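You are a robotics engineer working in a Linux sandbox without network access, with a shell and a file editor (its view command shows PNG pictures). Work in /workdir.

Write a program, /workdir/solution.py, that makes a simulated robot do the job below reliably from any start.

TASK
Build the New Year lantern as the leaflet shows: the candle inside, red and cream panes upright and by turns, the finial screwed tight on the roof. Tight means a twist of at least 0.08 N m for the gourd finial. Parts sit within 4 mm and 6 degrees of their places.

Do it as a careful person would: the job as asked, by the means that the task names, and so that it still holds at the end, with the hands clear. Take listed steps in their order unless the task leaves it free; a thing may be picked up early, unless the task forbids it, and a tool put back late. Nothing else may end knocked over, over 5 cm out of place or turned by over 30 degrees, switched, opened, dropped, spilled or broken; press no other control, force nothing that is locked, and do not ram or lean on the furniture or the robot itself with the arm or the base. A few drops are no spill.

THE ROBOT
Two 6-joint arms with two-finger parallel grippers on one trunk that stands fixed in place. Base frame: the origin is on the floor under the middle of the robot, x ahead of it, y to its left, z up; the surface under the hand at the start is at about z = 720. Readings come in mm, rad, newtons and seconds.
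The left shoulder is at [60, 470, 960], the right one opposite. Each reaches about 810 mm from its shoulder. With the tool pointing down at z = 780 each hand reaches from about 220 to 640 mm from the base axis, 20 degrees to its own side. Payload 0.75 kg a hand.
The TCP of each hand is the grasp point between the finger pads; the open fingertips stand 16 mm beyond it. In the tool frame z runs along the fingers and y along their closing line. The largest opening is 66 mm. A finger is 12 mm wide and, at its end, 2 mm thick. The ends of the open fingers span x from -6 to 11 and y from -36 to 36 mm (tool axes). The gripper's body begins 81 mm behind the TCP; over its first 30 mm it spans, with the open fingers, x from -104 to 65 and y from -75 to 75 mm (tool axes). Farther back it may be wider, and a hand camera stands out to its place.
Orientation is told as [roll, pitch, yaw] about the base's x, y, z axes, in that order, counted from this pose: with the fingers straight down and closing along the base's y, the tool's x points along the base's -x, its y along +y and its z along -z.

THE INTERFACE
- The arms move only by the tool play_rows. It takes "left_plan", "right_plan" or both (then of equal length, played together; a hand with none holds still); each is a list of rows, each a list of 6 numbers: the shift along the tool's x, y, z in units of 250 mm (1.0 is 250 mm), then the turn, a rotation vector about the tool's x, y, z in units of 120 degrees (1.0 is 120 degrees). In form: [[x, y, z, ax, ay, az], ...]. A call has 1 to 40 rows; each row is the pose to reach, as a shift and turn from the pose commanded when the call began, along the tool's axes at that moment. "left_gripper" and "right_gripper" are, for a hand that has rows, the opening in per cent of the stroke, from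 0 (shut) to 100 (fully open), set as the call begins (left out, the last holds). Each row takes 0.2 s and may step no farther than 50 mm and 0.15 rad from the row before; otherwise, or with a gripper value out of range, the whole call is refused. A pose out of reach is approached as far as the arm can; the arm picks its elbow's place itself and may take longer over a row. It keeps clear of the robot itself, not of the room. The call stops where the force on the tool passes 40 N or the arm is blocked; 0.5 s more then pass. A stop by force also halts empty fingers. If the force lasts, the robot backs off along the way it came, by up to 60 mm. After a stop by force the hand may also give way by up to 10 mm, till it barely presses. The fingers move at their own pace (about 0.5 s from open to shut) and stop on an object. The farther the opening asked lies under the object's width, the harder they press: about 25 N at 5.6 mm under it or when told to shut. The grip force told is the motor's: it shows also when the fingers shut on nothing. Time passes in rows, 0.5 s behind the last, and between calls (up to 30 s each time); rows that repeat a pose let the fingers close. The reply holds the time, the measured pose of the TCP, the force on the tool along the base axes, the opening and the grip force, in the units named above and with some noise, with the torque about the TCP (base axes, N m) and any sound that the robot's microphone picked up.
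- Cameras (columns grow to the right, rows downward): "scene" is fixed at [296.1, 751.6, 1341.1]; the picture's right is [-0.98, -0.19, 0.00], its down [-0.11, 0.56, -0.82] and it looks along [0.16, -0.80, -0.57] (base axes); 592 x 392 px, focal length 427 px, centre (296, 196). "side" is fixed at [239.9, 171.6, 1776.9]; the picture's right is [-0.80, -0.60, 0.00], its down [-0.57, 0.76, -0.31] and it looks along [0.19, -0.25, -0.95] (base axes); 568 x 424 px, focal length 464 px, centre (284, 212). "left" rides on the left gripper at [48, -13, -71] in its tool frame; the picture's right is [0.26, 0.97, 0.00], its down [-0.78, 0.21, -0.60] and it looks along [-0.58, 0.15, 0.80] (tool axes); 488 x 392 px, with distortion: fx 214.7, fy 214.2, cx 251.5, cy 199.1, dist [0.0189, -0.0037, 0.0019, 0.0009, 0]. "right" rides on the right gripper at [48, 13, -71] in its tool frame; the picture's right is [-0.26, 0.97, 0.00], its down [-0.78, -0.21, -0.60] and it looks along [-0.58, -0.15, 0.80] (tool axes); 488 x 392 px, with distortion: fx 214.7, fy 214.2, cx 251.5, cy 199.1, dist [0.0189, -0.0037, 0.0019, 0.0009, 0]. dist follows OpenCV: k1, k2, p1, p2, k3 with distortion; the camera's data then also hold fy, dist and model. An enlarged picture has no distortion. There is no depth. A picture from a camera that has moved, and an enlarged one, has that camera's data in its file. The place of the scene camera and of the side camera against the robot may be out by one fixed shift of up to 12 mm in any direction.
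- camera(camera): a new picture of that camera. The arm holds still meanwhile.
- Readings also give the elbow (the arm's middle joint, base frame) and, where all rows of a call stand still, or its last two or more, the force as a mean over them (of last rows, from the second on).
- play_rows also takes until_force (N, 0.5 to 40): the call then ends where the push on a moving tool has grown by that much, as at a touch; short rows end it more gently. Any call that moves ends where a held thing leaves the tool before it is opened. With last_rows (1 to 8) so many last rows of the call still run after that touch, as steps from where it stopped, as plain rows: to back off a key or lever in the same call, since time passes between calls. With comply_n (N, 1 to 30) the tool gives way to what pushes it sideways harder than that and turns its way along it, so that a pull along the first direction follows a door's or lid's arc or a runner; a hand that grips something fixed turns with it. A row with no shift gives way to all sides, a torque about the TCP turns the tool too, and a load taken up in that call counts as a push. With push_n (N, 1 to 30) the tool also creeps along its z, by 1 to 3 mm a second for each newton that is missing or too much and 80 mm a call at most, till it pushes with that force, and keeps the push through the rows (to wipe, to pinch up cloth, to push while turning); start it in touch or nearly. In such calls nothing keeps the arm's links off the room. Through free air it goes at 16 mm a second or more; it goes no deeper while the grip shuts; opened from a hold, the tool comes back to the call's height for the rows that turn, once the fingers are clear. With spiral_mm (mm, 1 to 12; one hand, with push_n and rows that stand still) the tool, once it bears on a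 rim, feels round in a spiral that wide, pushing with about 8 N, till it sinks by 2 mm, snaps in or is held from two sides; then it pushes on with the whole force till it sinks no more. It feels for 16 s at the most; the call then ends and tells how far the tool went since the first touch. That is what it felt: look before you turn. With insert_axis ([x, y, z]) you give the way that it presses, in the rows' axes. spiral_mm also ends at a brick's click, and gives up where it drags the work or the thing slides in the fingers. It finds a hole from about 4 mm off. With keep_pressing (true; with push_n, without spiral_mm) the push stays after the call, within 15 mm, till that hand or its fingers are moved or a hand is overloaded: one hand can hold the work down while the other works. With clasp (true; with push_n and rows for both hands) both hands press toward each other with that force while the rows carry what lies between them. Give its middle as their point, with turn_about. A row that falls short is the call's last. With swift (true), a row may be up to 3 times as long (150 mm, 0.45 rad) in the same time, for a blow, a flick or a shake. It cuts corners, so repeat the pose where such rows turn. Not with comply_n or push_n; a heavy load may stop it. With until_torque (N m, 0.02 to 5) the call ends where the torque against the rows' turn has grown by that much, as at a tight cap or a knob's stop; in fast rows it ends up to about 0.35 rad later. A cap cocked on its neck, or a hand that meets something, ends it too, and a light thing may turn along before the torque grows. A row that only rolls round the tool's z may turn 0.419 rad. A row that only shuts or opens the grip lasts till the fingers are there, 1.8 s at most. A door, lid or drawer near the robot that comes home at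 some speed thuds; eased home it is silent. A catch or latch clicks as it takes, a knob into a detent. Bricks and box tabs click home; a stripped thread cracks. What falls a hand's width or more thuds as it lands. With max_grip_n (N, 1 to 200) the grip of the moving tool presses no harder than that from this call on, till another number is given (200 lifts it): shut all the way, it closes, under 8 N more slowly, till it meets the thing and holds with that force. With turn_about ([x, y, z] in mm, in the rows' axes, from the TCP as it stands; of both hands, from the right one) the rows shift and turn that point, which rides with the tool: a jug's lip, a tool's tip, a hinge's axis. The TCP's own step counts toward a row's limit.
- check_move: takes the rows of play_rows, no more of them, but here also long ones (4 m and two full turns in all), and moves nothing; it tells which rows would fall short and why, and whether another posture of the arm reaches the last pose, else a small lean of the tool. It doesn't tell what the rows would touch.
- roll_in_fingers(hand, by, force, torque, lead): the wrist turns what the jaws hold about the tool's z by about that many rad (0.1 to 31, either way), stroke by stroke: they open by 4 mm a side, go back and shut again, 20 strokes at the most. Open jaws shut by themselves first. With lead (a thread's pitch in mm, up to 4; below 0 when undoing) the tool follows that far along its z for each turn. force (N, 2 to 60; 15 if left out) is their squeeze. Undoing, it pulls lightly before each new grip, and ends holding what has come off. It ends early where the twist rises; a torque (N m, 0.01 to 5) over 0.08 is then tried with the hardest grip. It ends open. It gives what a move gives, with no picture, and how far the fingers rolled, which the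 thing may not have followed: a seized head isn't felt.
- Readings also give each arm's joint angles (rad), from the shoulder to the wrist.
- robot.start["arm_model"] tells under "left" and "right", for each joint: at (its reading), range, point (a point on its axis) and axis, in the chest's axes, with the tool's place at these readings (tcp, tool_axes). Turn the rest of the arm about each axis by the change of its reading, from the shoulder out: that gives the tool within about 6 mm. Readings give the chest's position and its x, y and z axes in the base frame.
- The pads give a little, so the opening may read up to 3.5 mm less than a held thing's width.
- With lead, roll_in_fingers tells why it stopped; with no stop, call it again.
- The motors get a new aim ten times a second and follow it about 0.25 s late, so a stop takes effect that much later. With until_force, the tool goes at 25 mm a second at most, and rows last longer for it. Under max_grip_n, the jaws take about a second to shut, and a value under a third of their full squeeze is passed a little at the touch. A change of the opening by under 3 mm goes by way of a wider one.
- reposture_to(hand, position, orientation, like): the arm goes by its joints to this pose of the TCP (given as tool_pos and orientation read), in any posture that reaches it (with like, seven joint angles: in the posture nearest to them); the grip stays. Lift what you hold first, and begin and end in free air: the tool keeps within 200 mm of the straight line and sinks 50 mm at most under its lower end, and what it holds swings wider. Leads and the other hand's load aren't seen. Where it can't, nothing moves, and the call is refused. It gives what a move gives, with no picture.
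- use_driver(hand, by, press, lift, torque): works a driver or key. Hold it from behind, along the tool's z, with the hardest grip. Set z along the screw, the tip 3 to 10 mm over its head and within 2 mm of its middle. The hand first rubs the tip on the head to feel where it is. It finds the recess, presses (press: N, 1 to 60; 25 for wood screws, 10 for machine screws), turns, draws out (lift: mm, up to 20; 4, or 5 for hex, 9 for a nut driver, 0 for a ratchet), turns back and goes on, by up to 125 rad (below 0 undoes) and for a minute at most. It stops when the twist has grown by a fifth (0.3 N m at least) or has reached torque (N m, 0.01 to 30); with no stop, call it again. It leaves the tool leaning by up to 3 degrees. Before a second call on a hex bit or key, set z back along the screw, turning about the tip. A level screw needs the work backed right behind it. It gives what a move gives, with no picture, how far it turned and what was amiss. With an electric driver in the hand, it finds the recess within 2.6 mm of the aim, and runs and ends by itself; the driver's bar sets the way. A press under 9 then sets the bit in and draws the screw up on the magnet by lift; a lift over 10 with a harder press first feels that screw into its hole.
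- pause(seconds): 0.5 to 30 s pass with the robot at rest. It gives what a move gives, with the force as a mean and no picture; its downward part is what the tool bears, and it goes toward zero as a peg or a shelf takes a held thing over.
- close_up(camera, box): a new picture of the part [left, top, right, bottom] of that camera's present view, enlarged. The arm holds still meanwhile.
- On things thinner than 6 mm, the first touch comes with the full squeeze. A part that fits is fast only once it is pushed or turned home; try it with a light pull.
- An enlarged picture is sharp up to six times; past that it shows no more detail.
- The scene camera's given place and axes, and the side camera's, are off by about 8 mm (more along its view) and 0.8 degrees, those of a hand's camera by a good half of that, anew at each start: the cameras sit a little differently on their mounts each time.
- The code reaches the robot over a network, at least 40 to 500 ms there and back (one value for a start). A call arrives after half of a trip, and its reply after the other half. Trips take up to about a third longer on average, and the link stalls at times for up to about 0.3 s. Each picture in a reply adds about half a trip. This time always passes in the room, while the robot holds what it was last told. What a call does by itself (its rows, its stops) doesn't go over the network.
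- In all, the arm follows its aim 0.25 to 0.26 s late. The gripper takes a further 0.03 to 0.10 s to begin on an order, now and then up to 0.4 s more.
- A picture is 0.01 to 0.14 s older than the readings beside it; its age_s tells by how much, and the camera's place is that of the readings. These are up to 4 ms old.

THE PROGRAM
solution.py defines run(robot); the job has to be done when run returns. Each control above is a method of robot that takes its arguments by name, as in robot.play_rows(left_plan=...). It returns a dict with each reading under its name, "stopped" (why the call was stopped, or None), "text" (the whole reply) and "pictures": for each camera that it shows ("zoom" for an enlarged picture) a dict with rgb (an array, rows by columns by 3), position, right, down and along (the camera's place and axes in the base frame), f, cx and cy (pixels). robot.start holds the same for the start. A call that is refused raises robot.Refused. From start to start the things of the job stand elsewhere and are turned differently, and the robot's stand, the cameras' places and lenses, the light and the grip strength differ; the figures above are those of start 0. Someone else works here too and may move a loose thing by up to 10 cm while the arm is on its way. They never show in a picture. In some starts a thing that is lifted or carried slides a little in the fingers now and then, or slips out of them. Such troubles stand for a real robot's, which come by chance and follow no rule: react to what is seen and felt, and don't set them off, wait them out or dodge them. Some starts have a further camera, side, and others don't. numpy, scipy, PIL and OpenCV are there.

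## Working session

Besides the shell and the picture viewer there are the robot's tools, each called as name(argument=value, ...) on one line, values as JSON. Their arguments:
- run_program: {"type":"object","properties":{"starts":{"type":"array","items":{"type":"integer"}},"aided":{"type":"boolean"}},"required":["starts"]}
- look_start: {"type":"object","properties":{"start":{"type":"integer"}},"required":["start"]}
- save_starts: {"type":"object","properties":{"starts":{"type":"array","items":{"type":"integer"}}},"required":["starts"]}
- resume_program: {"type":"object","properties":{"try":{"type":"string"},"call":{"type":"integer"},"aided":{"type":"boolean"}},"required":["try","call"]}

Start 0 reads:
clock: 0.0
left_tool_pos: [343.3, 88.3, 1030.1]
left_orientation: [0.011, 0.009, 0.0]
left_ft_force: [0.5, -1.0, -0.3]
left_wrist_torque: [0.01, 0.0, -0.03]
left_grip_width: 65.9
left_finger_force: 0.0
left_joint angles: [0.932, 0.429, 0.0, 1.07, 0.002, 1.658, 0.932]
left_elbow: [167.1, 325.9, 1208.1]
right_tool_pos: [450.4, -326.3, 996.8]
right_orientation: [-0.005, 0.011, 0.003]
right_ft_force: [0.3, -0.3, -0.4]
right_wrist_torque: [-0.01, -0.03, -0.01]
right_grip_width: 65.9
right_finger_force: 0.0
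right_joint angles: [0.353, 0.213, 0.0, 1.506, -0.002, 1.435, 0.349]
right_elbow: [174.1, -428.0, 1240.9]
chest position: [0.1, 0.0, 960.1]
chest axes: [[1.0, 0.0004, 0.0], [-0.0004, 1.0, 0.0], [0.0, 0.0, 1.0]]
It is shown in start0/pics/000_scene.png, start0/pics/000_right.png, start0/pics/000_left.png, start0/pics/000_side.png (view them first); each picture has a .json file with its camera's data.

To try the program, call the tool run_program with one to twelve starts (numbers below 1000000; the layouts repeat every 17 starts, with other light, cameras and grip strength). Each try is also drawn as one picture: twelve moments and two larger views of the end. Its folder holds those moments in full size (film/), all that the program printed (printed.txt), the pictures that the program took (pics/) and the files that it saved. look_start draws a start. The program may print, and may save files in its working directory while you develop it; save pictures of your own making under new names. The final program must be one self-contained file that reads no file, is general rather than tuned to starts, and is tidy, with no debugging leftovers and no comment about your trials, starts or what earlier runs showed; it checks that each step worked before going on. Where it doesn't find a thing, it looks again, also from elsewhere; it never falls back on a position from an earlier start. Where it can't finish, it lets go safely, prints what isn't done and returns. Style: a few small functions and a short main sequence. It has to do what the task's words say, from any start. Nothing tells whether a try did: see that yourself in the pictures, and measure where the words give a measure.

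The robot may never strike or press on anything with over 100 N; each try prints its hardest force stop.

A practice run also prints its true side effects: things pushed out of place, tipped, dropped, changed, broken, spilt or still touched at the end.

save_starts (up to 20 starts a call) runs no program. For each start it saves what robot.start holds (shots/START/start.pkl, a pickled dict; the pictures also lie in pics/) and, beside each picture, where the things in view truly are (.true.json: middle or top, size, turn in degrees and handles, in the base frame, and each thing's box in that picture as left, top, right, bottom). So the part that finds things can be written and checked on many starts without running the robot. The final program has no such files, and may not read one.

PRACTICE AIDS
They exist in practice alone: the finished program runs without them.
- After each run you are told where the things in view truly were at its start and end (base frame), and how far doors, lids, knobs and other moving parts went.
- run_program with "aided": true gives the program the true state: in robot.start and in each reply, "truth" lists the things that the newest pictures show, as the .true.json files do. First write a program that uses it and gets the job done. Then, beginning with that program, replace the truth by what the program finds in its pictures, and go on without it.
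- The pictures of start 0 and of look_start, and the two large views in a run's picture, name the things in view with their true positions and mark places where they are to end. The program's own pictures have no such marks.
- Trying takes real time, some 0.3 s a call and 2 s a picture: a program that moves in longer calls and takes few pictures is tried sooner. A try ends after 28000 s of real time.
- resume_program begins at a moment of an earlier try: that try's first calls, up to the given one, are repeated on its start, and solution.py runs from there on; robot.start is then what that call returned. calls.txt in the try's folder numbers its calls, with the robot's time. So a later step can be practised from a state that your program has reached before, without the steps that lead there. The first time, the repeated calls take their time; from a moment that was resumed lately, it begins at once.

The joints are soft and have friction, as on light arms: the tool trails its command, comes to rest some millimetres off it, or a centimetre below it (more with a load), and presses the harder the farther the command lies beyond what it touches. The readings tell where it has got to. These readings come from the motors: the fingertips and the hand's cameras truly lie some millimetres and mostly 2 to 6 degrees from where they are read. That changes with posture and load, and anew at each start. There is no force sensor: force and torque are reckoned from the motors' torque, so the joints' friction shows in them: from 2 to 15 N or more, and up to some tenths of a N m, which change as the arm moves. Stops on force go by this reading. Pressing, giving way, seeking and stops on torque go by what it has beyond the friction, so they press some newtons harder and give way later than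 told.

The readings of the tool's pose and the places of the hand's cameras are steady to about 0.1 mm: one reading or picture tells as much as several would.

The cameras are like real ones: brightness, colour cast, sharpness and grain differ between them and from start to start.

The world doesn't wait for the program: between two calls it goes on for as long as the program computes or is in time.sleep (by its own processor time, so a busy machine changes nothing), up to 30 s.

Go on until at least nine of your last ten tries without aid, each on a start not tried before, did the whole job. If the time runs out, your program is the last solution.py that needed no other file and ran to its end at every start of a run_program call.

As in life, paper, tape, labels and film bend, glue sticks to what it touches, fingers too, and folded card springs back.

```bash
cd /workdir; ls -laR . | head -60; nproc; free -g; python3 -c "import cv2, numpy, scipy; print(cv2.__version__, numpy.__version__, scipy.__version__)"
```

```text
.:
total 16
drwxr-xr-x  4 agent agent 4096 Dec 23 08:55 .
drwxr-xr-x 22 root  root  4096 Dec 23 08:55 ..
drwxr-xr-x  2 agent agent 4096 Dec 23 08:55 pics
drwxr-xr-x  3 agent agent 4096 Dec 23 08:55 start0

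./pics:
total 8
drwxr-xr-x 2 agent agent 4096 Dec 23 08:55 .
drwxr-xr-x 4 agent agent 4096 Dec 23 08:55 ..

./start0:
total 12
drwxr-xr-x 3 agent agent 4096 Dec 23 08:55 .
drwxr-xr-x 4 agent agent 4096 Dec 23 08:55 ..
drwxr-xr-x 2 agent agent 4096 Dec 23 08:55 pics

./start0/pics:
total 1284
drwxr-xr-x 2 agent agent   4096 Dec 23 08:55 .
drwxr-xr-x 3 agent agent   4096 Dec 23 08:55 ..
-rw-r--r-- 1 agent agent    272 Jan  1  1970 000_left.json
-rw-r--r-- 1 agent agent 236855 Jan  1  1970 000_left.png
-rw-r--r-- 1 agent agent    277 Jan  1  1970 000_right.json
-rw-r--r-- 1 agent agent 306203 Jan  1  1970 000_right.png
-rw-r--r-- 1 agent agent    196 Jan  1  1970 000_scene.json
-rw-r--r-- 1 agent agent 338825 Jan  1  1970 000_scene.png
-rw-r--r-- 1 agent agent    197 Jan  1  1970 000_side.json
-rw-r--r-- 1 agent agent 401851 Jan  1  1970 000_side.png
2
               total        used        free      shared  buff/cache   available
Mem:               3           0           3           0           0           3
Swap:              0           0           0
4.12.0 2.3.5 1.16.1
```

View /workdir/start0/pics/000_scene.png

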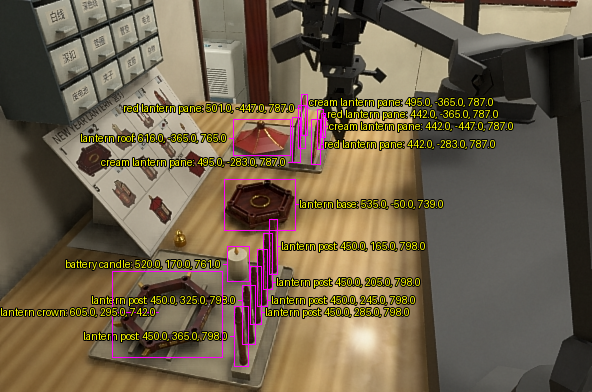

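View /workdir/start0/pics/000_side.png

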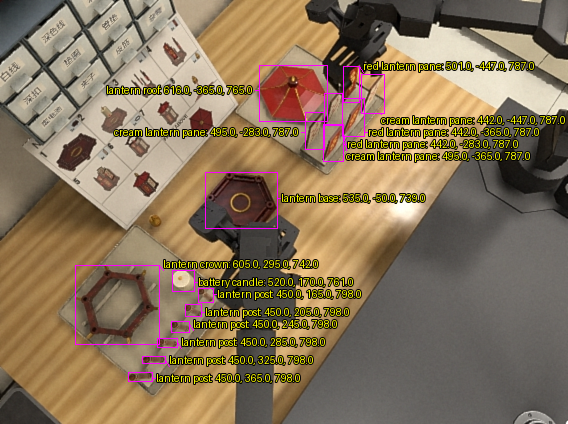

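View /workdir/start0/pics/000_left.png

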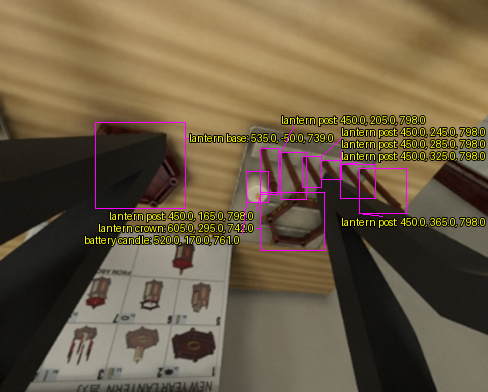

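View /workdir/start0/pics/000_right.png

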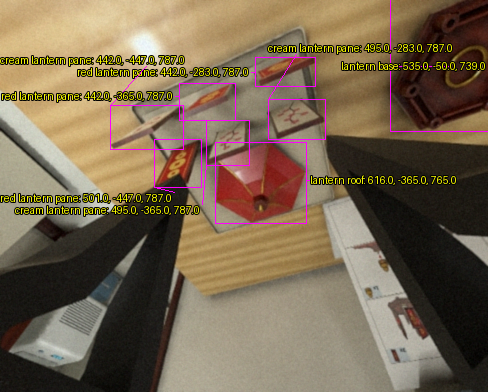

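save_starts(starts=[0,1,2,3,4,5,6,7,8,9,10,11,12,13,14,15,16])

```text
shots/0: start.pkl, pics/000_scene.true.json, pics/000_right.true.json, pics/000_left.true.json, pics/000_side.true.json
shots/1: start.pkl, pics/000_scene.true.json, pics/000_right.true.json, pics/000_left.true.json, pics/000_side.true.json
shots/2: start.pkl, pics/000_scene.true.json, pics/000_right.true.json, pics/000_left.true.json, pics/000_side.true.json
shots/3: start.pkl, pics/000_scene.true.json, pics/000_right.true.json, pics/000_left.true.json, pics/000_side.true.json
shots/4: start.pkl, pics/000_scene.true.json, pics/000_right.true.json, pics/000_left.true.json, pics/000_side.true.json
shots/5: start.pkl, pics/000_scene.true.json, pics/000_right.true.json, pics/000_left.true.json, pics/000_side.true.json
shots/6: start.pkl, pics/000_scene.true.json, pics/000_right.true.json, pics/000_left.true.json, pics/000_side.true.json
shots/7: start.pkl, pics/000_scene.true.json, pics/000_right.true.json, pics/000_left.true.json, pics/000_side.true.json
shots/8: start.pkl, pics/000_scene.true.json, pics/000_right.true.json, pics/000_left.true.json, pics/000_side.true.json
shots/9: start.pkl, pics/000_scene.true.json, pics/000_right.true.json, pics/000_left.true.json, pics/000_side.true.json
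shots/10: start.pkl, pics/000_scene.true.json, pics/000_right.true.json, pics/000_left.true.json, pics/000_side.true.json
shots/11: start.pkl, pics/000_scene.true.json, pics/000_right.true.json, pics/000_left.true.json, pics/000_side.true.json
shots/12: start.pkl, pics/000_scene.true.json, pics/000_right.true.json, pics/000_left.true.json, pics/000_side.true.json
shots/13: start.pkl, pics/000_scene.true.json, pics/000_right.true.json, pics/000_left.true.json, pics/000_side.true.json
shots/14: start.pkl, pics/000_scene.true.json, pics/000_right.true.json, pics/000_left.true.json, pics/000_side.true.json
shots/15: start.pkl, pics/000_scene.true.json, pics/000_right.true.json, pics/000_left.true.json, pics/000_side.true.json
shots/16: start.pkl, pics/000_scene.true.json, pics/000_right.true.json, pics/000_left.true.json, pics/000_side.true.json
```

```bash
cd /workdir; cat start0/pics/*.json; ls -R shots | head -40
```

```text
{"position": [296.0, 74.6, 1101.2], "right": [-0.2583, 0.966, 0.0119], "down": [0.7802, 0.2013, 0.5923], "along": [0.5697, 0.1623, -0.8057], "f": 214.7, "cx": 251.5, "cy": 199.1, "fy": 214.2, "dist": [0.0189, -0.0037, 0.0019, 0.0009, 0], "model": "radial", "age_s": 0.096}{"position": [403.0, -314.2, 1068.2], "right": [0.2512, 0.9679, -0.0088], "down": [0.7826, -0.1977, 0.5902], "along": [0.5695, -0.1551, -0.8072], "f": 214.7, "cx": 251.5, "cy": 199.1, "fy": 214.2, "dist": [0.0189, -0.0037, 0.0019, 0.0009, 0], "model": "radial", "age_s": 0.097}{"position": [296.1, 751.6, 1341.1], "right": [-0.981, -0.1942, 0.0], "down": [-0.1116, 0.5637, -0.8184], "along": [0.1589, -0.8028, -0.5746], "f": 427.1, "cx": 296.0, "cy": 196.0, "age_s": 0.126}{"position": [239.9, 171.6, 1776.9], "right": [-0.8016, -0.5978, 0.0], "down": [-0.5681, 0.7618, -0.3114], "along":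 [0.1862, -0.2496, -0.9503], "f": 463.8, "cx": 284.0, "cy": 212.0, "age_s": 0.096}shots:
0
1
10
11
12
13
14
15
16
2
3
4
5
6
7
8
9

shots/0:
pics
start.pkl

shots/0/pics:
000_left.json
000_left.png
000_left.true.json
000_right.json
000_right.png
000_right.true.json
000_scene.json
000_scene.png
000_scene.true.json
000_side.json
000_side.png
000_side.true.json

shots/1:
pics
start.pkl
```

```bash
cd /workdir; python3 -c "
import json,pickle
for c in ['scene','side','left','right']:
    print(c); 
    d=json.load(open(f'shots/0/pics/000_{c}.true.json'))
    if isinstance(d,dict):
        for k,v in d.items(): print(k, v if not isinstance(v,list) else '\n'.join(map(str,v)))
    else:
        for x in d: print(x)
s=pickle.load(open('shots/0/start.pkl','rb'))
for k,v in s.items():
    if k!='pictures': print(k,':',v)
print({k:{kk:(vv.shape if kk=='rgb' else vv) for kk,vv in v.items()} for k,v in s['pictures'].items()})
"
```

```text
scene
time_s 0.0
things {'name': 'lantern base', 'centre': [535.0, -50.0, 739.0], 'size': [172.0, 149.0, 38.0], 'yaw': -90.0, 'tilt': 0, 'foot_top_z': [720.0, 758.0], 'box': [224, 179, 295, 230]}
{'name': 'lantern post', 'centre': [450.0, 365.0, 798.0], 'size': [13.0, 13.0, 144.0], 'yaw': -90.0, 'tilt': 0, 'foot_top_z': [726.0, 870.0], 'box': [234, 306, 248, 366]}
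{'name': 'lantern post', 'centre': [450.0, 325.0, 798.0], 'size': [13.0, 13.0, 144.0], 'yaw': -90.0, 'tilt': 0, 'foot_top_z': [726.0, 870.0], 'box': [242, 285, 255, 344]}
{'name': 'lantern post', 'centre': [450.0, 285.0, 798.0], 'size': [13.0, 13.0, 144.0], 'yaw': -90.0, 'tilt': 0, 'foot_top_z': [726.0, 870.0], 'box': [250, 266, 261, 324]}
{'name': 'lantern post', 'centre': [450.0, 245.0, 798.0], 'size': [13.0, 13.0, 144.0], 'yaw': -90.0, 'tilt': 0, 'foot_top_z': [726.0, 870.0], 'box': [257, 249, 267, 306]}
{'name': 'lantern post', 'centre': [450.0, 205.0, 798.0], 'size': [13.0, 13.0, 144.0], 'yaw': -90.0, 'tilt': 0, 'foot_top_z': [726.0, 870.0], 'box': [263, 233, 272, 289]}
{'name': 'lantern post', 'centre': [450.0, 165.0, 798.0], 'size': [13.0, 13.0, 144.0], 'yaw': -90.0, 'tilt': 0, 'foot_top_z': [726.0, 870.0], 'box': [269, 219, 277, 274]}
{'name': 'lantern crown', 'centre': [605.0, 295.0, 742.0], 'size': [186.0, 164.0, 18.0], 'yaw': -90.0, 'tilt': 0, 'foot_top_z': [733.0, 751.0], 'box': [112, 271, 222, 357]}
{'name': 'battery candle', 'centre': [520.0, 170.0, 761.0], 'size': [38.0, 38.0, 73.0], 'yaw': -90.0, 'tilt': 0, 'foot_top_z': [725.0, 798.0], 'box': [227, 246, 249, 281]}
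{'name': 'red lantern pane', 'centre': [442.0, -283.0, 787.0], 'size': [50.0, 5.0, 124.0], 'yaw': -90.0, 'tilt': 3, 'foot_top_z': [725.0, 849.0], 'box': [311, 119, 320, 164]}
{'name': 'cream lantern pane', 'centre': [442.0, -447.0, 787.0], 'size': [50.0, 5.0, 124.0], 'yaw': -90.0, 'tilt': 3, 'foot_top_z': [725.0, 849.0], 'box': [321, 113, 325, 137]}
{'name': 'red lantern pane', 'centre': [442.0, -365.0, 787.0], 'size': [50.0, 5.0, 124.0], 'yaw': -90.0, 'tilt': 3, 'foot_top_z': [725.0, 849.0], 'box': [317, 109, 323, 149]}
{'name': 'cream lantern pane', 'centre': [495.0, -283.0, 787.0], 'size': [50.0, 5.0, 124.0], 'yaw': -90.0, 'tilt': 3, 'foot_top_z': [725.0, 849.0], 'box': [292, 117, 300, 162]}
{'name': 'red lantern pane', 'centre': [501.0, -447.0, 787.0], 'size': [50.0, 5.0, 124.0], 'yaw': -90.0, 'tilt': 3, 'foot_top_z': [725.0, 849.0], 'box': [301, 94, 307, 135]}
{'name': 'cream lantern pane', 'centre': [495.0, -365.0, 787.0], 'size': [50.0, 5.0, 124.0], 'yaw': -90.0, 'tilt': 3, 'foot_top_z': [725.0, 849.0], 'box': [298, 105, 305, 148]}
{'name': 'lantern roof', 'centre': [616.0, -365.0, 765.0], 'size': [176.0, 152.0, 81.0], 'yaw': -90.0, 'tilt': 0, 'foot_top_z': [725.0, 806.0], 'box': [233, 119, 290, 155]}
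side
time_s 0.0
things {'name': 'lantern base', 'centre': [535.0, -50.0, 739.0], 'size': [172.0, 149.0, 38.0], 'yaw': -90.0, 'tilt': 0, 'foot_top_z': [720.0, 758.0], 'box': [205, 172, 277, 228]}
{'name': 'lantern post', 'centre': [450.0, 365.0, 798.0], 'size': [13.0, 13.0, 144.0], 'yaw': -90.0, 'tilt': 0, 'foot_top_z': [726.0, 870.0], 'box': [128, 372, 152, 381]}
{'name': 'lantern post', 'centre': [450.0, 325.0, 798.0], 'size': [13.0, 13.0, 144.0], 'yaw': -90.0, 'tilt': 0, 'foot_top_z': [726.0, 870.0], 'box': [142, 356, 165, 363]}
{'name': 'lantern post', 'centre': [450.0, 285.0, 798.0], 'size': [13.0, 13.0, 144.0], 'yaw': -90.0, 'tilt': 0, 'foot_top_z': [726.0, 870.0], 'box': [157, 338, 177, 347]}
{'name': 'lantern post', 'centre': [450.0, 245.0, 798.0], 'size': [13.0, 13.0, 144.0], 'yaw': -90.0, 'tilt': 0, 'foot_top_z': [726.0, 870.0], 'box': [171, 321, 189, 332]}
{'name': 'lantern post', 'centre': [450.0, 205.0, 798.0], 'size': [13.0, 13.0, 144.0], 'yaw': -90.0, 'tilt': 0, 'foot_top_z': [726.0, 870.0], 'box': [185, 304, 201, 316]}
{'name': 'lantern post', 'centre': [450.0, 165.0, 798.0], 'size': [13.0, 13.0, 144.0], 'yaw': -90.0, 'tilt': 0, 'foot_top_z': [726.0, 870.0], 'box': [198, 288, 213, 302]}
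{'name': 'lantern crown', 'centre': [605.0, 295.0, 742.0], 'size': [186.0, 164.0, 18.0], 'yaw': -90.0, 'tilt': 0, 'foot_top_z': [733.0, 751.0], 'box': [75, 265, 159, 344]}
{'name': 'battery candle', 'centre': [520.0, 170.0, 761.0], 'size': [38.0, 38.0, 73.0], 'yaw': -90.0, 'tilt': 0, 'foot_top_z': [725.0, 798.0], 'box': [172, 270, 194, 291]}
{'name': 'red lantern pane', 'centre': [442.0, -283.0, 787.0], 'size': [50.0, 5.0, 124.0], 'yaw': -90.0, 'tilt': 3, 'foot_top_z': [725.0, 849.0], 'box': [323, 124, 343, 161]}
{'name': 'cream lantern pane', 'centre': [442.0, -447.0, 787.0], 'size': [50.0, 5.0, 124.0], 'yaw': -90.0, 'tilt': 3, 'foot_top_z': [725.0, 849.0], 'box': [361, 74, 384, 113]}
{'name': 'red lantern pane', 'centre': [442.0, -365.0, 787.0], 'size': [50.0, 5.0, 124.0], 'yaw': -90.0, 'tilt': 3, 'foot_top_z': [725.0, 849.0], 'box': [342, 98, 364, 136]}
{'name': 'cream lantern pane', 'centre': [495.0, -283.0, 787.0], 'size': [50.0, 5.0, 124.0], 'yaw': -90.0, 'tilt': 3, 'foot_top_z': [725.0, 849.0], 'box': [305, 112, 324, 149]}
{'name': 'red lantern pane', 'centre': [501.0, -447.0, 787.0], 'size': [50.0, 5.0, 124.0], 'yaw': -90.0, 'tilt': 3, 'foot_top_z': [725.0, 849.0], 'box': [343, 66, 359, 102]}
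{'name': 'cream lantern pane', 'centre': [495.0, -365.0, 787.0], 'size': [50.0, 5.0, 124.0], 'yaw': -90.0, 'tilt': 3, 'foot_top_z': [725.0, 849.0], 'box': [324, 93, 342, 125]}
{'name': 'lantern roof', 'centre': [616.0, -365.0, 765.0], 'size': [176.0, 152.0, 81.0], 'yaw': -90.0, 'tilt': 0, 'foot_top_z': [725.0, 806.0], 'box': [259, 65, 327, 121]}
left
time_s 0.0
things {'name': 'lantern base', 'centre': [535.0, -50.0, 739.0], 'size': [172.0, 149.0, 38.0], 'yaw': -90.0, 'tilt': 0, 'foot_top_z': [720.0, 758.0], 'box': [95, 122, 185, 208]}
{'name': 'lantern post', 'centre': [450.0, 365.0, 798.0], 'size': [13.0, 13.0, 144.0], 'yaw': -90.0, 'tilt': 0, 'foot_top_z': [726.0, 870.0], 'box': [359, 168, 406, 213]}
{'name': 'lantern post', 'centre': [450.0, 325.0, 798.0], 'size': [13.0, 13.0, 144.0], 'yaw': -90.0, 'tilt': 0, 'foot_top_z': [726.0, 870.0], 'box': [340, 164, 375, 198]}
{'name': 'lantern post', 'centre': [450.0, 285.0, 798.0], 'size': [13.0, 13.0, 144.0], 'yaw': -90.0, 'tilt': 0, 'foot_top_z': [726.0, 870.0], 'box': [321, 160, 341, 179]}
{'name': 'lantern post', 'centre': [450.0, 245.0, 798.0], 'size': [13.0, 13.0, 144.0], 'yaw': -90.0, 'tilt': 0, 'foot_top_z': [726.0, 870.0], 'box': [302, 156, 321, 187]}
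{'name': 'lantern post', 'centre': [450.0, 205.0, 798.0], 'size': [13.0, 13.0, 144.0], 'yaw': -90.0, 'tilt': 0, 'foot_top_z': [726.0, 870.0], 'box': [281, 152, 306, 199]}
{'name': 'lantern post', 'centre': [450.0, 165.0, 798.0], 'size': [13.0, 13.0, 144.0], 'yaw': -90.0, 'tilt': 0, 'foot_top_z': [726.0, 870.0], 'box': [260, 148, 278, 194]}
{'name': 'lantern crown', 'centre': [605.0, 295.0, 742.0], 'size': [186.0, 164.0, 18.0], 'yaw': -90.0, 'tilt': 0, 'foot_top_z': [733.0, 751.0], 'box': [260, 192, 324, 250]}
{'name': 'battery candle', 'centre': [520.0, 170.0, 761.0], 'size': [38.0, 38.0, 73.0], 'yaw': -90.0, 'tilt': 0, 'foot_top_z': [725.0, 798.0], 'box': [246, 171, 268, 202]}
{'name': 'red lantern pane', 'centre': [442.0, -283.0, 787.0], 'size': [50.0, 5.0, 124.0], 'yaw': -90.0, 'tilt': 3, 'foot_top_z': [725.0, 849.0]}
{'name': 'cream lantern pane', 'centre': [442.0, -447.0, 787.0], 'size': [50.0, 5.0, 124.0], 'yaw': -90.0, 'tilt': 3, 'foot_top_z': [725.0, 849.0]}
{'name': 'red lantern pane', 'centre': [442.0, -365.0, 787.0], 'size': [50.0, 5.0, 124.0], 'yaw': -90.0, 'tilt': 3, 'foot_top_z': [725.0, 849.0]}
{'name': 'cream lantern pane', 'centre': [495.0, -283.0, 787.0], 'size': [50.0, 5.0, 124.0], 'yaw': -90.0, 'tilt': 3, 'foot_top_z': [725.0, 849.0]}
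{'name': 'red lantern pane', 'centre': [501.0, -447.0, 787.0], 'size': [50.0, 5.0, 124.0], 'yaw': -90.0, 'tilt': 3, 'foot_top_z': [725.0, 849.0]}
{'name': 'cream lantern pane', 'centre': [495.0, -365.0, 787.0], 'size': [50.0, 5.0, 124.0], 'yaw': -90.0, 'tilt': 3, 'foot_top_z': [725.0, 849.0]}
{'name': 'lantern roof', 'centre': [616.0, -365.0, 765.0], 'size': [176.0, 152.0, 81.0], 'yaw': -90.0, 'tilt': 0, 'foot_top_z': [725.0, 806.0]}
right
time_s 0.0
things {'name': 'lantern base', 'centre': [535.0, -50.0, 739.0], 'size': [172.0, 149.0, 38.0], 'yaw': -90.0, 'tilt': 0, 'foot_top_z': [720.0, 758.0], 'box': [390, -4, 507, 131]}
{'name': 'lantern post', 'centre': [450.0, 365.0, 798.0], 'size': [13.0, 13.0, 144.0], 'yaw': -90.0, 'tilt': 0, 'foot_top_z': [726.0, 870.0]}
{'name': 'lantern post', 'centre': [450.0, 325.0, 798.0], 'size': [13.0, 13.0, 144.0], 'yaw': -90.0, 'tilt': 0, 'foot_top_z': [726.0, 870.0]}
{'name': 'lantern post', 'centre': [450.0, 285.0, 798.0], 'size': [13.0, 13.0, 144.0], 'yaw': -90.0, 'tilt': 0, 'foot_top_z': [726.0, 870.0]}
{'name': 'lantern post', 'centre': [450.0, 245.0, 798.0], 'size': [13.0, 13.0, 144.0], 'yaw': -90.0, 'tilt': 0, 'foot_top_z': [726.0, 870.0]}
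{'name': 'lantern post', 'centre': [450.0, 205.0, 798.0], 'size': [13.0, 13.0, 144.0], 'yaw': -90.0, 'tilt': 0, 'foot_top_z': [726.0, 870.0]}
{'name': 'lantern post', 'centre': [450.0, 165.0, 798.0], 'size': [13.0, 13.0, 144.0], 'yaw': -90.0, 'tilt': 0, 'foot_top_z': [726.0, 870.0]}
{'name': 'lantern crown', 'centre': [605.0, 295.0, 742.0], 'size': [186.0, 164.0, 18.0], 'yaw': -90.0, 'tilt': 0, 'foot_top_z': [733.0, 751.0]}
{'name': 'battery candle', 'centre': [520.0, 170.0, 761.0], 'size': [38.0, 38.0, 73.0], 'yaw': -90.0, 'tilt': 0, 'foot_top_z': [725.0, 798.0]}
{'name': 'red lantern pane', 'centre': [442.0, -283.0, 787.0], 'size': [50.0, 5.0, 124.0], 'yaw': -90.0, 'tilt': 3, 'foot_top_z': [725.0, 849.0], 'box': [255, 57, 315, 86]}
{'name': 'cream lantern pane', 'centre': [442.0, -447.0, 787.0], 'size': [50.0, 5.0, 124.0], 'yaw': -90.0, 'tilt': 3, 'foot_top_z': [725.0, 849.0], 'box': [110, 105, 183, 149]}
{'name': 'red lantern pane', 'centre': [442.0, -365.0, 787.0], 'size': [50.0, 5.0, 124.0], 'yaw': -90.0, 'tilt': 3, 'foot_top_z': [725.0, 849.0], 'box': [179, 83, 235, 120]}
{'name': 'cream lantern pane', 'centre': [495.0, -283.0, 787.0], 'size': [50.0, 5.0, 124.0], 'yaw': -90.0, 'tilt': 3, 'foot_top_z': [725.0, 849.0], 'box': [268, 99, 325, 139]}
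{'name': 'red lantern pane', 'centre': [501.0, -447.0, 787.0], 'size': [50.0, 5.0, 124.0], 'yaw': -90.0, 'tilt': 3, 'foot_top_z': [725.0, 849.0], 'box': [154, 139, 201, 187]}
{'name': 'cream lantern pane', 'centre': [495.0, -365.0, 787.0], 'size': [50.0, 5.0, 124.0], 'yaw': -90.0, 'tilt': 3, 'foot_top_z': [725.0, 849.0], 'box': [206, 120, 249, 165]}
{'name': 'lantern roof', 'centre': [616.0, -365.0, 765.0], 'size': [176.0, 152.0, 81.0], 'yaw': -90.0, 'tilt': 0, 'foot_top_z': [725.0, 806.0], 'box': [215, 142, 306, 223]}
stopped : None
text : clock: 0.0
left_tool_pos: [343.3, 88.3, 1030.1]
left_orientation: [0.011, 0.009, 0.0]
left_ft_force: [0.5, -1.0, -0.3]
left_wrist_torque: [0.01, 0.0, -0.03]
left_grip_width: 65.9
left_finger_force: 0.0
left_joint angles: [0.932, 0.429, 0.0, 1.07, 0.002, 1.658, 0.932]
left_elbow: [167.1, 325.9, 1208.1]
right_tool_pos: [450.4, -326.3, 996.8]
right_orientation: [-0.005, 0.011, 0.003]
right_ft_force: [0.3, -0.3, -0.4]
right_wrist_torque: [-0.01, -0.03, -0.01]
right_grip_width: 65.9
right_finger_force: 0.0
right_joint angles: [0.353, 0.213, 0.0, 1.506, -0.002, 1.435, 0.349]
right_elbow: [174.1, -428.0, 1240.9]
chest position: [0.1, 0.0, 960.1]
chest axes: [[1.0, 0.0004, 0.0], [-0.0004, 1.0, 0.0], [0.0, 0.0, 1.0]]
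clock : 0.0
left_tool_pos : [343.3, 88.3, 1030.1]
left_orientation : [0.011, 0.009, 0.0]
left_ft_force : [0.5, -1.0, -0.3]
left_wrist_torque : [0.01, 0.0, -0.03]
left_grip_width : 65.9
left_finger_force : 0.0
left_joint angles : [0.932, 0.429, 0.0, 1.07, 0.002, 1.658, 0.932]
left_elbow : [167.1, 325.9, 1208.1]
right_tool_pos : [450.4, -326.3, 996.8]
right_orientation : [-0.005, 0.011, 0.003]
right_ft_force : [0.3, -0.3, -0.4]
right_wrist_torque : [-0.01, -0.03, -0.01]
right_grip_width : 65.9
right_finger_force : 0.0
right_joint angles : [0.353, 0.213, 0.0, 1.506, -0.002, 1.435, 0.349]
right_elbow : [174.1, -428.0, 1240.9]
chest position : [0.1, 0.0, 960.1]
chest axes : [[1.0, 0.0004, 0.0], [-0.0004, 1.0, 0.0], [0.0, 0.0, 1.0]]
arm_model : {'left': {'at': [0.93218, 0.42918, 0.0, 1.06901, 0.00087, 1.65754, 0.93148], 'range': [[-3.05433, 3.05433], [-1.81514, 1.22173], [0.0, 0.0], [0.03491, 3.10669], [-3.05433, 3.05433], [-1.8326, 2.19911], [-3.05433, 3.05433]], 'point': [[60.0, 470.0, -48.0], [60.0, 470.0, 0.0], [60.0, 470.0, 0.0], [166.7, 326.3, 248.0], [285.6, 166.1, 262.5], [345.1, 86.1, 269.8], [344.1, 87.2, 165.0]], 'axis': [[0.0, 0.0, -1.0], [0.8029, 0.5961, 0.0], [0.0, 0.0, 0.0], [0.8029, 0.5961, 0.0], [-0.5946, 0.8008, -0.0725], [0.8029, 0.5961, -0.0009], [0.0092, -0.0108, 0.9999]], 'slides': [False, False, False, False, False, False, False], 'tcp': [343.3, 88.2, 70.0], 'tool_axes': [[-1.0, -0.0001, 0.0084], [0.0, 0.9999, 0.0108], [-0.0084, 0.0108, -0.9999]]}, 'right': {'at': [0.35273, 0.21276, 0.0, 1.5057, -0.0014, 1.43518, 0.34976], 'range': [[-3.05433, 3.05433], [-1.81514, 1.22173], [0.0, 0.0], [0.03491, 3.10669], [-3.05433, 3.05433], [-1.8326, 2.19911], [-3.05433, 3.05433]], 'point': [[60.0, -470.0, -48.1], [60.0, -470.0, 0.0], [60.0, -470.0, 0.0], [174.1, -428.0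, 280.7], [359.7, -359.7, 251.2], [452.5, -325.5, 236.5], [451.4, -326.1, 131.8]], 'axis': [[0.0, 0.0, 1.0], [-0.3455, 0.9384, 0.0], [0.0, 0.0, 0.0], [-0.3455, 0.9384, 0.0], [0.9282, 0.3417, -0.1472], [-0.3457, 0.9384, -0.0015], [-0.0109, -0.0056, -0.9999]], 'slides': [False, False, False, False, False, False, False], 'tcp': [450.4, -326.6, 36.8], 'tool_axes': [[-0.9999, -0.0024, 0.0101], [-0.0024, 1.0, -0.0056], [-0.0101, -0.0056, -0.9999]]}}
{'scene': {'position': array([ 296.1,  751.6, 1341.1]), 'right': array([-0.981 , -0.1942,  0.    ]), 'down': array([-0.1116,  0.5637, -0.8184]), 'along': array([ 0.1589, -0.8028, -0.5746]), 'f': 427.1, 'cx': 296.0, 'cy': 196.0, 'age_s': 0.126, 'rgb': (392, 592, 3)}, 'right': {'position': array([ 403. , -314.2, 1068.2]), 'right': array([ 0.2512,  0.9679, -0.0088]), 'down': array([ 0.7826, -0.1977,  0.5902]), 'along': array([ 0.5695, -0.1551, -0.8072]), 'f': 214.7, 'cx': 251.5, 'cy': 199.1, 'fy': 214.2, 'dist': array([ 0.0189, -0.0037,  0.0019,  0.0009,  0.    ]), 'model': 'radial', 'age_s': 0.097, 'rgb': (392, 488, 3)}, 'left': {'position': array([ 296. ,   74.6, 1101.2]), 'right': array([-0.2583,  0.966 ,  0.0119]), 'down': array([0.7802, 0.2013, 0.5923]), 'along': array([ 0.5697,  0.1623, -0.8057]), 'f': 214.7, 'cx': 251.5, 'cy': 199.1, 'fy': 214.2, 'dist': array([ 0.0189, -0.0037,  0.0019,  0.0009,  0.    ]), 'model': 'radial', 'age_s': 0.096, 'rgb': (392, 488, 3)}, 'side': {'position': array([ 239.9,  171.6, 1776.9]), 'right': array([-0.8016, -0.5978,  0.    ]), 'down': array([-0.5681,  0.7618, -0.3114]), 'along': array([ 0.1862, -0.2496, -0.9503]), 'f': 463.8, 'cx': 284.0, 'cy': 212.0, 'age_s': 0.096, 'rgb': (424, 568, 3)}}
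```

```bash
cd /workdir; mkdir -p tmp; cat > tmp/mont.py <<'E'
import pickle,cv2,numpy as np,json
for cam in ['scene','side','left','right']:
    ims=[]
    for s in range(17):
        st=pickle.load(open(f'shots/{s}/start.pkl','rb'))
        if cam in st['pictures']:
            im=cv2.resize(st['pictures'][cam]['rgb'][:,:,::-1],(490,350))
        else: im=np.zeros((350,490,3),np.uint8)
        cv2.putText(im,str(s),(5,25),0,0.9,(0,255,0),2)
        ims.append(im)
    while len(ims)<20: ims.append(np.zeros((350,490,3),np.uint8))
    cv2.imwrite(f'tmp/m_{cam}.png',np.vstack([np.hstack(ims[i*4:i*4+4]) for i in range(5)]))
for s in range(17):
    st=pickle.load(open(f'shots/{s}/start.pkl','rb'))
    print('==',s,st['left_tool_pos'],st['right_tool_pos'],st['chest position'],{k:(v['rgb'].shape,v['f'],list(v['position'])) for k,v in st['pictures'].items() if k in('scene','side')},st['pictures']['left']['rgb'].shape,st['pictures']['left']['f'])
    d=json.load(open(f'shots/{s}/pics/000_scene.true.json'))
    print('  ',[(t['name'].replace('lantern ',''),[round(x) for x in t['centre']],t['yaw'],t['tilt']) for t in d['things']])
E
python3 tmp/mont.py | sed 's/np.float64//g'
```

```text
== 0 [343.3, 88.3, 1030.1] [450.4, -326.3, 996.8] [0.1, 0.0, 960.1] {'scene': ((392, 592, 3), 427.1, [(296.1), (751.6), (1341.1)]), 'side': ((424, 568, 3), 463.8, [(239.9), (171.6), (1776.9)])} (392, 488, 3) 214.7
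   [('base', [535, -50, 739], -90.0, 0), ('post', [450, 365, 798], -90.0, 0), ('post', [450, 325, 798], -90.0, 0), ('post', [450, 285, 798], -90.0, 0), ('post', [450, 245, 798], -90.0, 0), ('post', [450, 205, 798], -90.0, 0), ('post', [450, 165, 798], -90.0, 0), ('crown', [605, 295, 742], -90.0, 0), ('battery candle', [520, 170, 761], -90.0, 0), ('red pane', [442, -283, 787], -90.0, 3), ('cream pane', [442, -447, 787], -90.0, 3), ('red pane', [442, -365, 787], -90.0, 3), ('cream pane', [495, -283, 787], -90.0, 3), ('red pane', [501, -447, 787], -90.0, 3), ('cream pane', [495, -365, 787], -90.0, 3), ('roof', [616, -365, 765], -90.0, 0)]
== 1 [380.4, 173.3, 976.1] [380.0, -174.9, 970.7] [0.0, -0.3, 960.0] {'scene': ((392, 592, 3), 477.3, [(75.1), (612.1), (1582.2)]), 'side': ((424, 568, 3), 582.5, [(749.7), (209.7), (2191.5)])} (392, 488, 3) 214.7
   [('base', [535, 50, 739], -90.0, 0), ('post', [450, 465, 798], -90.0, 0), ('post', [450, 425, 798], -90.0, 0), ('post', [450, 385, 798], -90.0, 0), ('post', [450, 345, 798], -90.0, 0), ('post', [450, 305, 798], -90.0, 0), ('post', [450, 265, 798], -90.0, 0), ('crown', [605, 395, 742], -90.0, 0), ('battery candle', [520, 270, 761], -90.0, 0), ('red pane', [442, -183, 787], -90.0, 3), ('cream pane', [442, -347, 787], -90.0, 3), ('red pane', [442, -265, 787], -90.0, 3), ('cream pane', [495, -183, 787], -90.0, 3), ('red pane', [495, -347, 787], -90.0, 3), ('cream pane', [495, -265, 787], -90.0, 3), ('roof', [642, -331, 765], 167.0, 0)]
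== 2 [324.1, 142.0, 1014.7] [327.6, -135.3, 1005.8] [-0.0, -0.0, 960.1] {'scene': ((392, 592, 3), 379.4, [(845.8), (-710.0), (1378.1)]), 'side': ((424, 568, 3), 469.1, [(249.0), (-178.8), (1794.1)])} (392, 488, 3) 214.7
   [('base', [535, 0, 739], -90.0, 0), ('post', [450, 415, 798], -90.0, 0), ('post', [450, 375, 798], -90.0, 0), ('post', [450, 335, 798], -90.0, 0), ('post', [450, 295, 798], -90.0, 0), ('post', [450, 255, 798], -90.0, 0), ('post', [450, 215, 798], -90.0, 0), ('crown', [605, 345, 742], -90.0, 0), ('battery candle', [520, 220, 761], -90.0, 0), ('red pane', [442, -233, 787], -90.0, 3), ('cream pane', [442, -397, 787], -90.0, 3), ('red pane', [442, -315, 787], -90.0, 3), ('cream pane', [495, -233, 787], -90.0, 3), ('red pane', [495, -397, 787], -90.0, 3), ('cream pane', [495, -315, 787], -90.0, 3), ('roof', [626, -337, 765], -87.0, 0)]
== 3 [348.4, 63.0, 1017.1] [365.3, -204.0, 989.8] [-0.1, -0.1, 959.9] {'scene': ((392, 592, 3), 384.9, [(281.6), (-570.6), (1648.4)]), 'side': ((424, 568, 3), 488.9, [(733.8), (-206.9), (2155.5)])} (392, 488, 3) 214.7
   [('base', [535, -50, 739], -90.0, 0), ('post', [450, 365, 798], -90.0, 0), ('post', [450, 325, 798], -90.0, 0), ('post', [450, 285, 798], -90.0, 0), ('post', [450, 245, 798], -90.0, 0), ('post', [450, 205, 798], -90.0, 0), ('post', [450, 165, 798], -90.0, 0), ('crown', [605, 295, 742], -90.0, 0), ('battery candle', [520, 170, 761], -90.0, 0), ('red pane', [442, -283, 787], -90.0, 3), ('cream pane', [442, -447, 787], -90.0, 3), ('red pane', [442, -365, 787], -90.0, 3), ('cream pane', [495, -283, 787], -90.0, 3), ('red pane', [495, -447, 787], -90.0, 3), ('cream pane', [495, -365, 787], -90.0, 3), ('roof', [638, -375, 765], -95.0, 0)]
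== 4 [383.0, 168.7, 982.0] [327.8, -133.2, 1002.3] [-0.1, 0.1, 960.0] {'scene': ((392, 592, 3), 538.5, [(808.4), (1059.3), (1689.0)]), 'side': ((424, 568, 3), 486.8, [(214.3), (289.2), (1795.1)])} (392, 488, 3) 214.7
   [('base', [535, 50, 739], -90.0, 0), ('post', [450, 465, 798], -90.0, 0), ('post', [450, 425, 798], -90.0, 0), ('post', [450, 385, 798], -90.0, 0), ('post', [450, 345, 798], -90.0, 0), ('post', [450, 305, 798], -90.0, 0), ('post', [450, 265, 798], -90.0, 0), ('crown', [710, 403, 739], -161.0, 8), ('battery candle', [520, 270, 761], -90.0, 0), ('red pane', [442, -183, 787], -90.0, 3), ('cream pane', [442, -347, 787], -90.0, 3), ('red pane', [442, -265, 787], -90.0, 3), ('cream pane', [495, -183, 787], -90.0, 3), ('red pane', [495, -347, 787], -90.0, 3), ('cream pane', [495, -265, 787], -90.0, 3), ('roof', [642, -327, 765], 16.0, 0)]
== 5 [336.5, 109.0, 1000.8] [326.0, -137.3, 1013.5] [0.1, -0.1, 959.9] {'scene': ((392, 592, 3), 424.2, [(233.0), (554.5), (1667.1)]), 'side': ((424, 568, 3), 481.3, [(216.7), (-236.6), (1819.4)])} (392, 488, 3) 214.7
   [('base', [334, 12, 739], 84.0, 0), ('post', [450, 415, 798], -90.0, 0), ('post', [450, 375, 798], -90.0, 0), ('post', [450, 335, 798], -90.0, 0), ('post', [450, 295, 798], -90.0, 0), ('post', [450, 255, 798], -90.0, 0), ('post', [450, 215, 798], -90.0, 0), ('crown', [605, 345, 742], -90.0, 0), ('battery candle', [520, 220, 761], -90.0, 0), ('red pane', [442, -233, 787], -90.0, 3), ('cream pane', [442, -397, 787], -90.0, 3), ('red pane', [442, -315, 787], -90.0, 3), ('cream pane', [495, -233, 787], -90.0, 3), ('red pane', [495, -397, 787], -90.0, 3), ('cream pane', [495, -315, 787], -90.0, 3), ('roof', [623, -354, 765], -85.0, 0)]
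== 6 [404.2, 108.9, 961.2] [363.8, -206.3, 1028.8] [0.0, 0.0, 960.1] {'scene': ((392, 592, 3), 538.5, [(572.8), (1103.4), (2180.5)]), 'side': ((424, 568, 3), 582.5, [(-234.5), (841.3), (2180.9)])} (392, 488, 3) 214.7
   [('base', [535, -50, 739], -90.0, 0), ('post', [450, 365, 798], -90.0, 0), ('post', [450, 325, 798], -90.0, 0), ('post', [450, 285, 798], -90.0, 0), ('post', [450, 245, 798], -90.0, 0), ('post', [450, 205, 798], -90.0, 0), ('post', [450, 165, 798], -90.0, 0), ('crown', [674, 359, 739], -101.0, 8), ('battery candle', [520, 170, 761], -90.0, 0), ('red pane', [442, -283, 787], -90.0, 3), ('cream pane', [442, -447, 787], -90.0, 3), ('red pane', [442, -365, 787], -90.0, 3), ('cream pane', [495, -283, 787], -90.0, 3), ('red pane', [501, -447, 787], -90.0, 3), ('cream pane', [495, -365, 787], -90.0, 3), ('roof', [616, -365, 765], -90.0, 0)]
== 7 [335.1, 114.9, 1045.6] [377.3, -179.5, 972.2] [-0.1, -0.1, 959.9] {'scene': ((392, 592, 3), 439.4, [(210.1), (-631.3), (1656.9)]), 'side': ((424, 568, 3), 379.5, [(539.3), (-204.6), (1889.4)])} (392, 488, 3) 214.7
   [('base', [339, 9, 739], -38.0, 0), ('post', [450, 415, 798], -90.0, 0), ('post', [450, 375, 798], -90.0, 0), ('post', [450, 335, 798], -90.0, 0), ('post', [450, 295, 798], -90.0, 0), ('post', [450, 255, 798], -90.0, 0), ('post', [450, 215, 798], -90.0, 0), ('crown', [664, 374, 741], 82.0, 2), ('battery candle', [520, 220, 761], -90.0, 0), ('red pane', [442, -233, 787], -90.0, 3), ('cream pane', [442, -397, 787], -90.0, 3), ('red pane', [442, -315, 787], -90.0, 3), ('cream pane', [495, -233, 787], -90.0, 3), ('red pane', [495, -397, 787], -90.0, 3), ('cream pane', [495, -315, 787], -90.0, 3), ('roof', [638, -346, 765], 154.0, 0)]
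== 8 [393.7, 218.8, 1000.3] [380.0, -173.9, 989.3] [0.1, -0.1, 960.0] {'scene': ((392, 592, 3), 538.5, [(-97.0), (573.7), (1955.8)]), 'side': ((424, 568, 3), 472.4, [(629.2), (150.0), (1835.0)])} (392, 488, 3) 214.7
   [('base', [535, 50, 739], -90.0, 0), ('post', [450, 465, 798], -90.0, 0), ('post', [450, 425, 798], -90.0, 0), ('post', [450, 385, 798], -90.0, 0), ('post', [450, 345, 798], -90.0, 0), ('post', [450, 305, 798], -90.0, 0), ('post', [450, 265, 798], -90.0, 0), ('crown', [605, 395, 742], -90.0, 0), ('battery candle', [520, 270, 761], -90.0, 0), ('red pane', [442, -183, 787], -90.0, 3), ('cream pane', [442, -347, 787], -90.0, 3), ('red pane', [442, -265, 787], -90.0, 3), ('cream pane', [495, -183, 787], -90.0, 3), ('red pane', [495, -347, 787], -90.0, 3), ('cream pane', [495, -265, 787], -90.0, 3), ('roof', [603, -321, 765], 93.0, 0)]
== 9 [384.9, 163.4, 972.9] [322.2, -147.0, 1054.2] [0.1, 0.2, 960.0] {'scene': ((392, 592, 3), 538.5, [(-401.1), (1074.9), (1899.2)]), 'side': ((424, 568, 3), 485.7, [(599.9), (94.6), (1819.6)])} (392, 488, 3) 214.7
   [('base', [350, 5, 739], 100.0, 0), ('post', [450, 415, 798], -90.0, 0), ('post', [450, 375, 798], -90.0, 0), ('post', [450, 335, 798], -90.0, 0), ('post', [450, 295, 798], -90.0, 0), ('post', [450, 255, 798], -90.0, 0), ('post', [450, 215, 798], -90.0, 0), ('crown', [605, 345, 742], -90.0, 0), ('battery candle', [520, 220, 761], -90.0, 0), ('red pane', [442, -233, 787], -90.0, 3), ('cream pane', [442, -397, 787], -90.0, 3), ('red pane', [442, -315, 787], -90.0, 3), ('cream pane', [495, -233, 787], -90.0, 3), ('red pane', [501, -397, 787], -90.0, 3), ('cream pane', [495, -315, 787], -90.0, 3), ('roof', [616, -315, 765], -90.0, 0)]
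== 10 [380.2, 174.1, 975.6] [371.6, -191.3, 1004.7] [-0.1, -0.1, 960.0] {'scene': ((392, 592, 3), 401.1, [(591.4), (797.3), (1482.4)]), 'side': ((424, 568, 3), 522.9, [(177.1), (273.3), (1790.8)])} (392, 488, 3) 214.7
   [('base', [535, 50, 739], -90.0, 0), ('post', [450, 465, 798], -90.0, 0), ('post', [450, 425, 798], -90.0, 0), ('post', [450, 385, 798], -90.0, 0), ('post', [450, 345, 798], -90.0, 0), ('post', [450, 305, 798], -90.0, 0), ('post', [450, 265, 798], -90.0, 0), ('crown', [605, 395, 742], -90.0, 0), ('battery candle', [520, 270, 761], -90.0, 0), ('red pane', [442, -183, 787], -90.0, 3), ('cream pane', [442, -347, 787], -90.0, 3), ('red pane', [442, -265, 787], -90.0, 3), ('cream pane', [495, -183, 787], -90.0, 3), ('red pane', [495, -347, 787], -90.0, 3), ('cream pane', [495, -265, 787], -90.0, 3), ('roof', [643, -300, 765], 90.0, 0)]
== 11 [347.2, 69.7, 1006.3] [362.8, -206.9, 1034.8] [0.1, -0.1, 960.0] {'scene': ((392, 592, 3), 399.6, [(714.4), (635.7), (1462.0)]), 'side': ((424, 568, 3), 477.0, [(300.1), (86.3), (1788.9)])} (392, 488, 3) 214.7
   [('base', [535, -50, 739], -90.0, 0), ('post', [450, 365, 798], -90.0, 0), ('post', [450, 325, 798], -90.0, 0), ('post', [450, 285, 798], -90.0, 0), ('post', [450, 245, 798], -90.0, 0), ('post', [450, 205, 798], -90.0, 0), ('post', [450, 165, 798], -90.0, 0), ('crown', [605, 295, 742], -90.0, 0), ('battery candle', [520, 170, 761], -90.0, 0), ('red pane', [442, -283, 787], -90.0, 3), ('cream pane', [442, -447, 787], -90.0, 3), ('red pane', [442, -365, 787], -90.0, 3), ('cream pane', [495, -283, 787], -90.0, 3), ('red pane', [501, -447, 787], -90.0, 3), ('cream pane', [495, -365, 787], -90.0, 3), ('roof', [616, -365, 765], -90.0, 0)]
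== 12 [286.3, 48.1, 1068.1] [466.5, -352.7, 976.4] [-0.0, 0.0, 960.1] {'scene': ((392, 592, 3), 382.9, [(264.2), (-580.4), (1624.7)]), 'side': ((424, 568, 3), 582.5, [(117.7), (145.2), (2115.0)])} (392, 488, 3) 214.7
   [('base', [535, -50, 739], -90.0, 0), ('post', [450, 365, 798], -90.0, 0), ('post', [450, 325, 798], -90.0, 0), ('post', [450, 285, 798], -90.0, 0), ('post', [450, 245, 798], -90.0, 0), ('post', [450, 205, 798], -90.0, 0), ('post', [450, 165, 798], -90.0, 0), ('crown', [605, 295, 742], -90.0, 0), ('battery candle', [520, 170, 761], -90.0, 0), ('red pane', [442, -283, 787], -90.0, 3), ('cream pane', [442, -447, 787], -90.0, 3), ('red pane', [442, -365, 787], -90.0, 3), ('cream pane', [495, -283, 787], -90.0, 3), ('red pane', [501, -447, 787], -90.0, 3), ('cream pane', [495, -365, 787], -90.0, 3), ('roof', [616, -365, 765], -90.0, 0)]
== 13 [272.1, 100.4, 1062.5] [369.6, -195.4, 1010.0] [-0.0, 0.2, 960.2] {'scene': ((392, 592, 3), 466.9, [(163.4), (759.3), (1390.9)]), 'side': ((424, 568, 3), 582.5, [(134.5), (-88.2), (2156.5)])} (392, 488, 3) 214.7
   [('base', [535, 0, 739], -90.0, 0), ('post', [450, 415, 798], -90.0, 0), ('post', [450, 375, 798], -90.0, 0), ('post', [450, 335, 798], -90.0, 0), ('post', [450, 295, 798], -90.0, 0), ('post', [450, 255, 798], -90.0, 0), ('post', [450, 215, 798], -90.0, 0), ('crown', [605, 345, 742], -90.0, 0), ('battery candle', [520, 220, 761], -90.0, 0), ('red pane', [442, -233, 787], -90.0, 3), ('cream pane', [442, -397, 787], -90.0, 3), ('red pane', [442, -315, 787], -90.0, 3), ('cream pane', [495, -233, 787], -90.0, 3), ('red pane', [495, -397, 787], -90.0, 3), ('cream pane', [495, -315, 787], -90.0, 3), ('roof', [641, -328, 765], -172.0, 0)]
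== 14 [340.0, 98.7, 992.2] [357.8, -277.8, 1018.2] [0.1, 0.0, 960.0] {'scene': ((392, 592, 3), 523.1, [(52.5), (355.1), (1672.3)]), 'side': ((424, 568, 3), 439.1, [(628.7), (-89.8), (1826.4)])} (392, 488, 3) 214.7
   [('base', [348, -32, 739], -134.0, 0), ('post', [450, 365, 798], -90.0, 0), ('post', [450, 325, 798], -90.0, 0), ('post', [450, 285, 798], -90.0, 0), ('post', [450, 245, 798], -90.0, 0), ('post', [450, 205, 798], -90.0, 0), ('post', [450, 165, 798], -90.0, 0), ('crown', [688, 334, 741], -1.0, 2), ('battery candle', [520, 170, 761], -90.0, 0), ('red pane', [442, -283, 787], -90.0, 3), ('cream pane', [442, -447, 787], -90.0, 3), ('red pane', [442, -365, 787], -90.0, 3), ('cream pane', [495, -283, 787], -90.0, 3), ('red pane', [501, -447, 787], -90.0, 3), ('cream pane', [495, -365, 787], -90.0, 3), ('roof', [616, -365, 765], -90.0, 0)]
== 15 [337.5, 106.5, 1018.4] [454.5, -294.9, 980.4] [-0.1, -0.1, 959.9] {'scene': ((392, 592, 3), 381.5, [(405.6), (750.3), (1411.0)]), 'side': ((424, 568, 3), 582.5, [(84.8), (213.0), (2088.7)])} (392, 488, 3) 214.7
   [('base', [535, -50, 739], -90.0, 0), ('post', [450, 365, 798], -90.0, 0), ('post', [450, 325, 798], -90.0, 0), ('post', [450, 285, 798], -90.0, 0), ('post', [450, 245, 798], -90.0, 0), ('post', [450, 205, 798], -90.0, 0), ('post', [450, 165, 798], -90.0, 0), ('crown', [689, 323, 740], 115.0, 2), ('battery candle', [520, 170, 761], -90.0, 0), ('red pane', [442, -283, 787], -90.0, 3), ('cream pane', [442, -447, 787], -90.0, 3), ('red pane', [442, -365, 787], -90.0, 3), ('cream pane', [495, -283, 787], -90.0, 3), ('red pane', [501, -447, 787], -90.0, 3), ('cream pane', [495, -365, 787], -90.0, 3), ('roof', [616, -365, 765], -90.0, 0)]
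== 16 [386.6, 160.0, 965.4] [370.7, -194.9, 1025.4] [0.1, 0.0, 960.1] {'scene': ((392, 592, 3), 423.5, [(672.3), (828.0), (1450.6)]), 'side': ((424, 568, 3), 578.7, [(150.1), (256.5), (1840.0)])} (392, 488, 3) 214.7
   [('base', [343, -11, 739], 163.0, 0), ('post', [450, 465, 798], -90.0, 0), ('post', [450, 425, 798], -90.0, 0), ('post', [450, 385, 798], -90.0, 0), ('post', [450, 345, 798], -90.0, 0), ('post', [450, 305, 798], -90.0, 0), ('post', [450, 265, 798], -90.0, 0), ('crown', [605, 395, 742], -90.0, 0), ('battery candle', [520, 270, 761], -90.0, 0), ('red pane', [442, -183, 787], -90.0, 3), ('cream pane', [442, -347, 787], -90.0, 3), ('red pane', [442, -265, 787], -90.0, 3), ('cream pane', [495, -183, 787], -90.0, 3), ('red pane', [495, -347, 787], -90.0, 3), ('cream pane', [495, -265, 787], -90.0, 3), ('roof', [627, -307, 765], -166.0, 0)]
```

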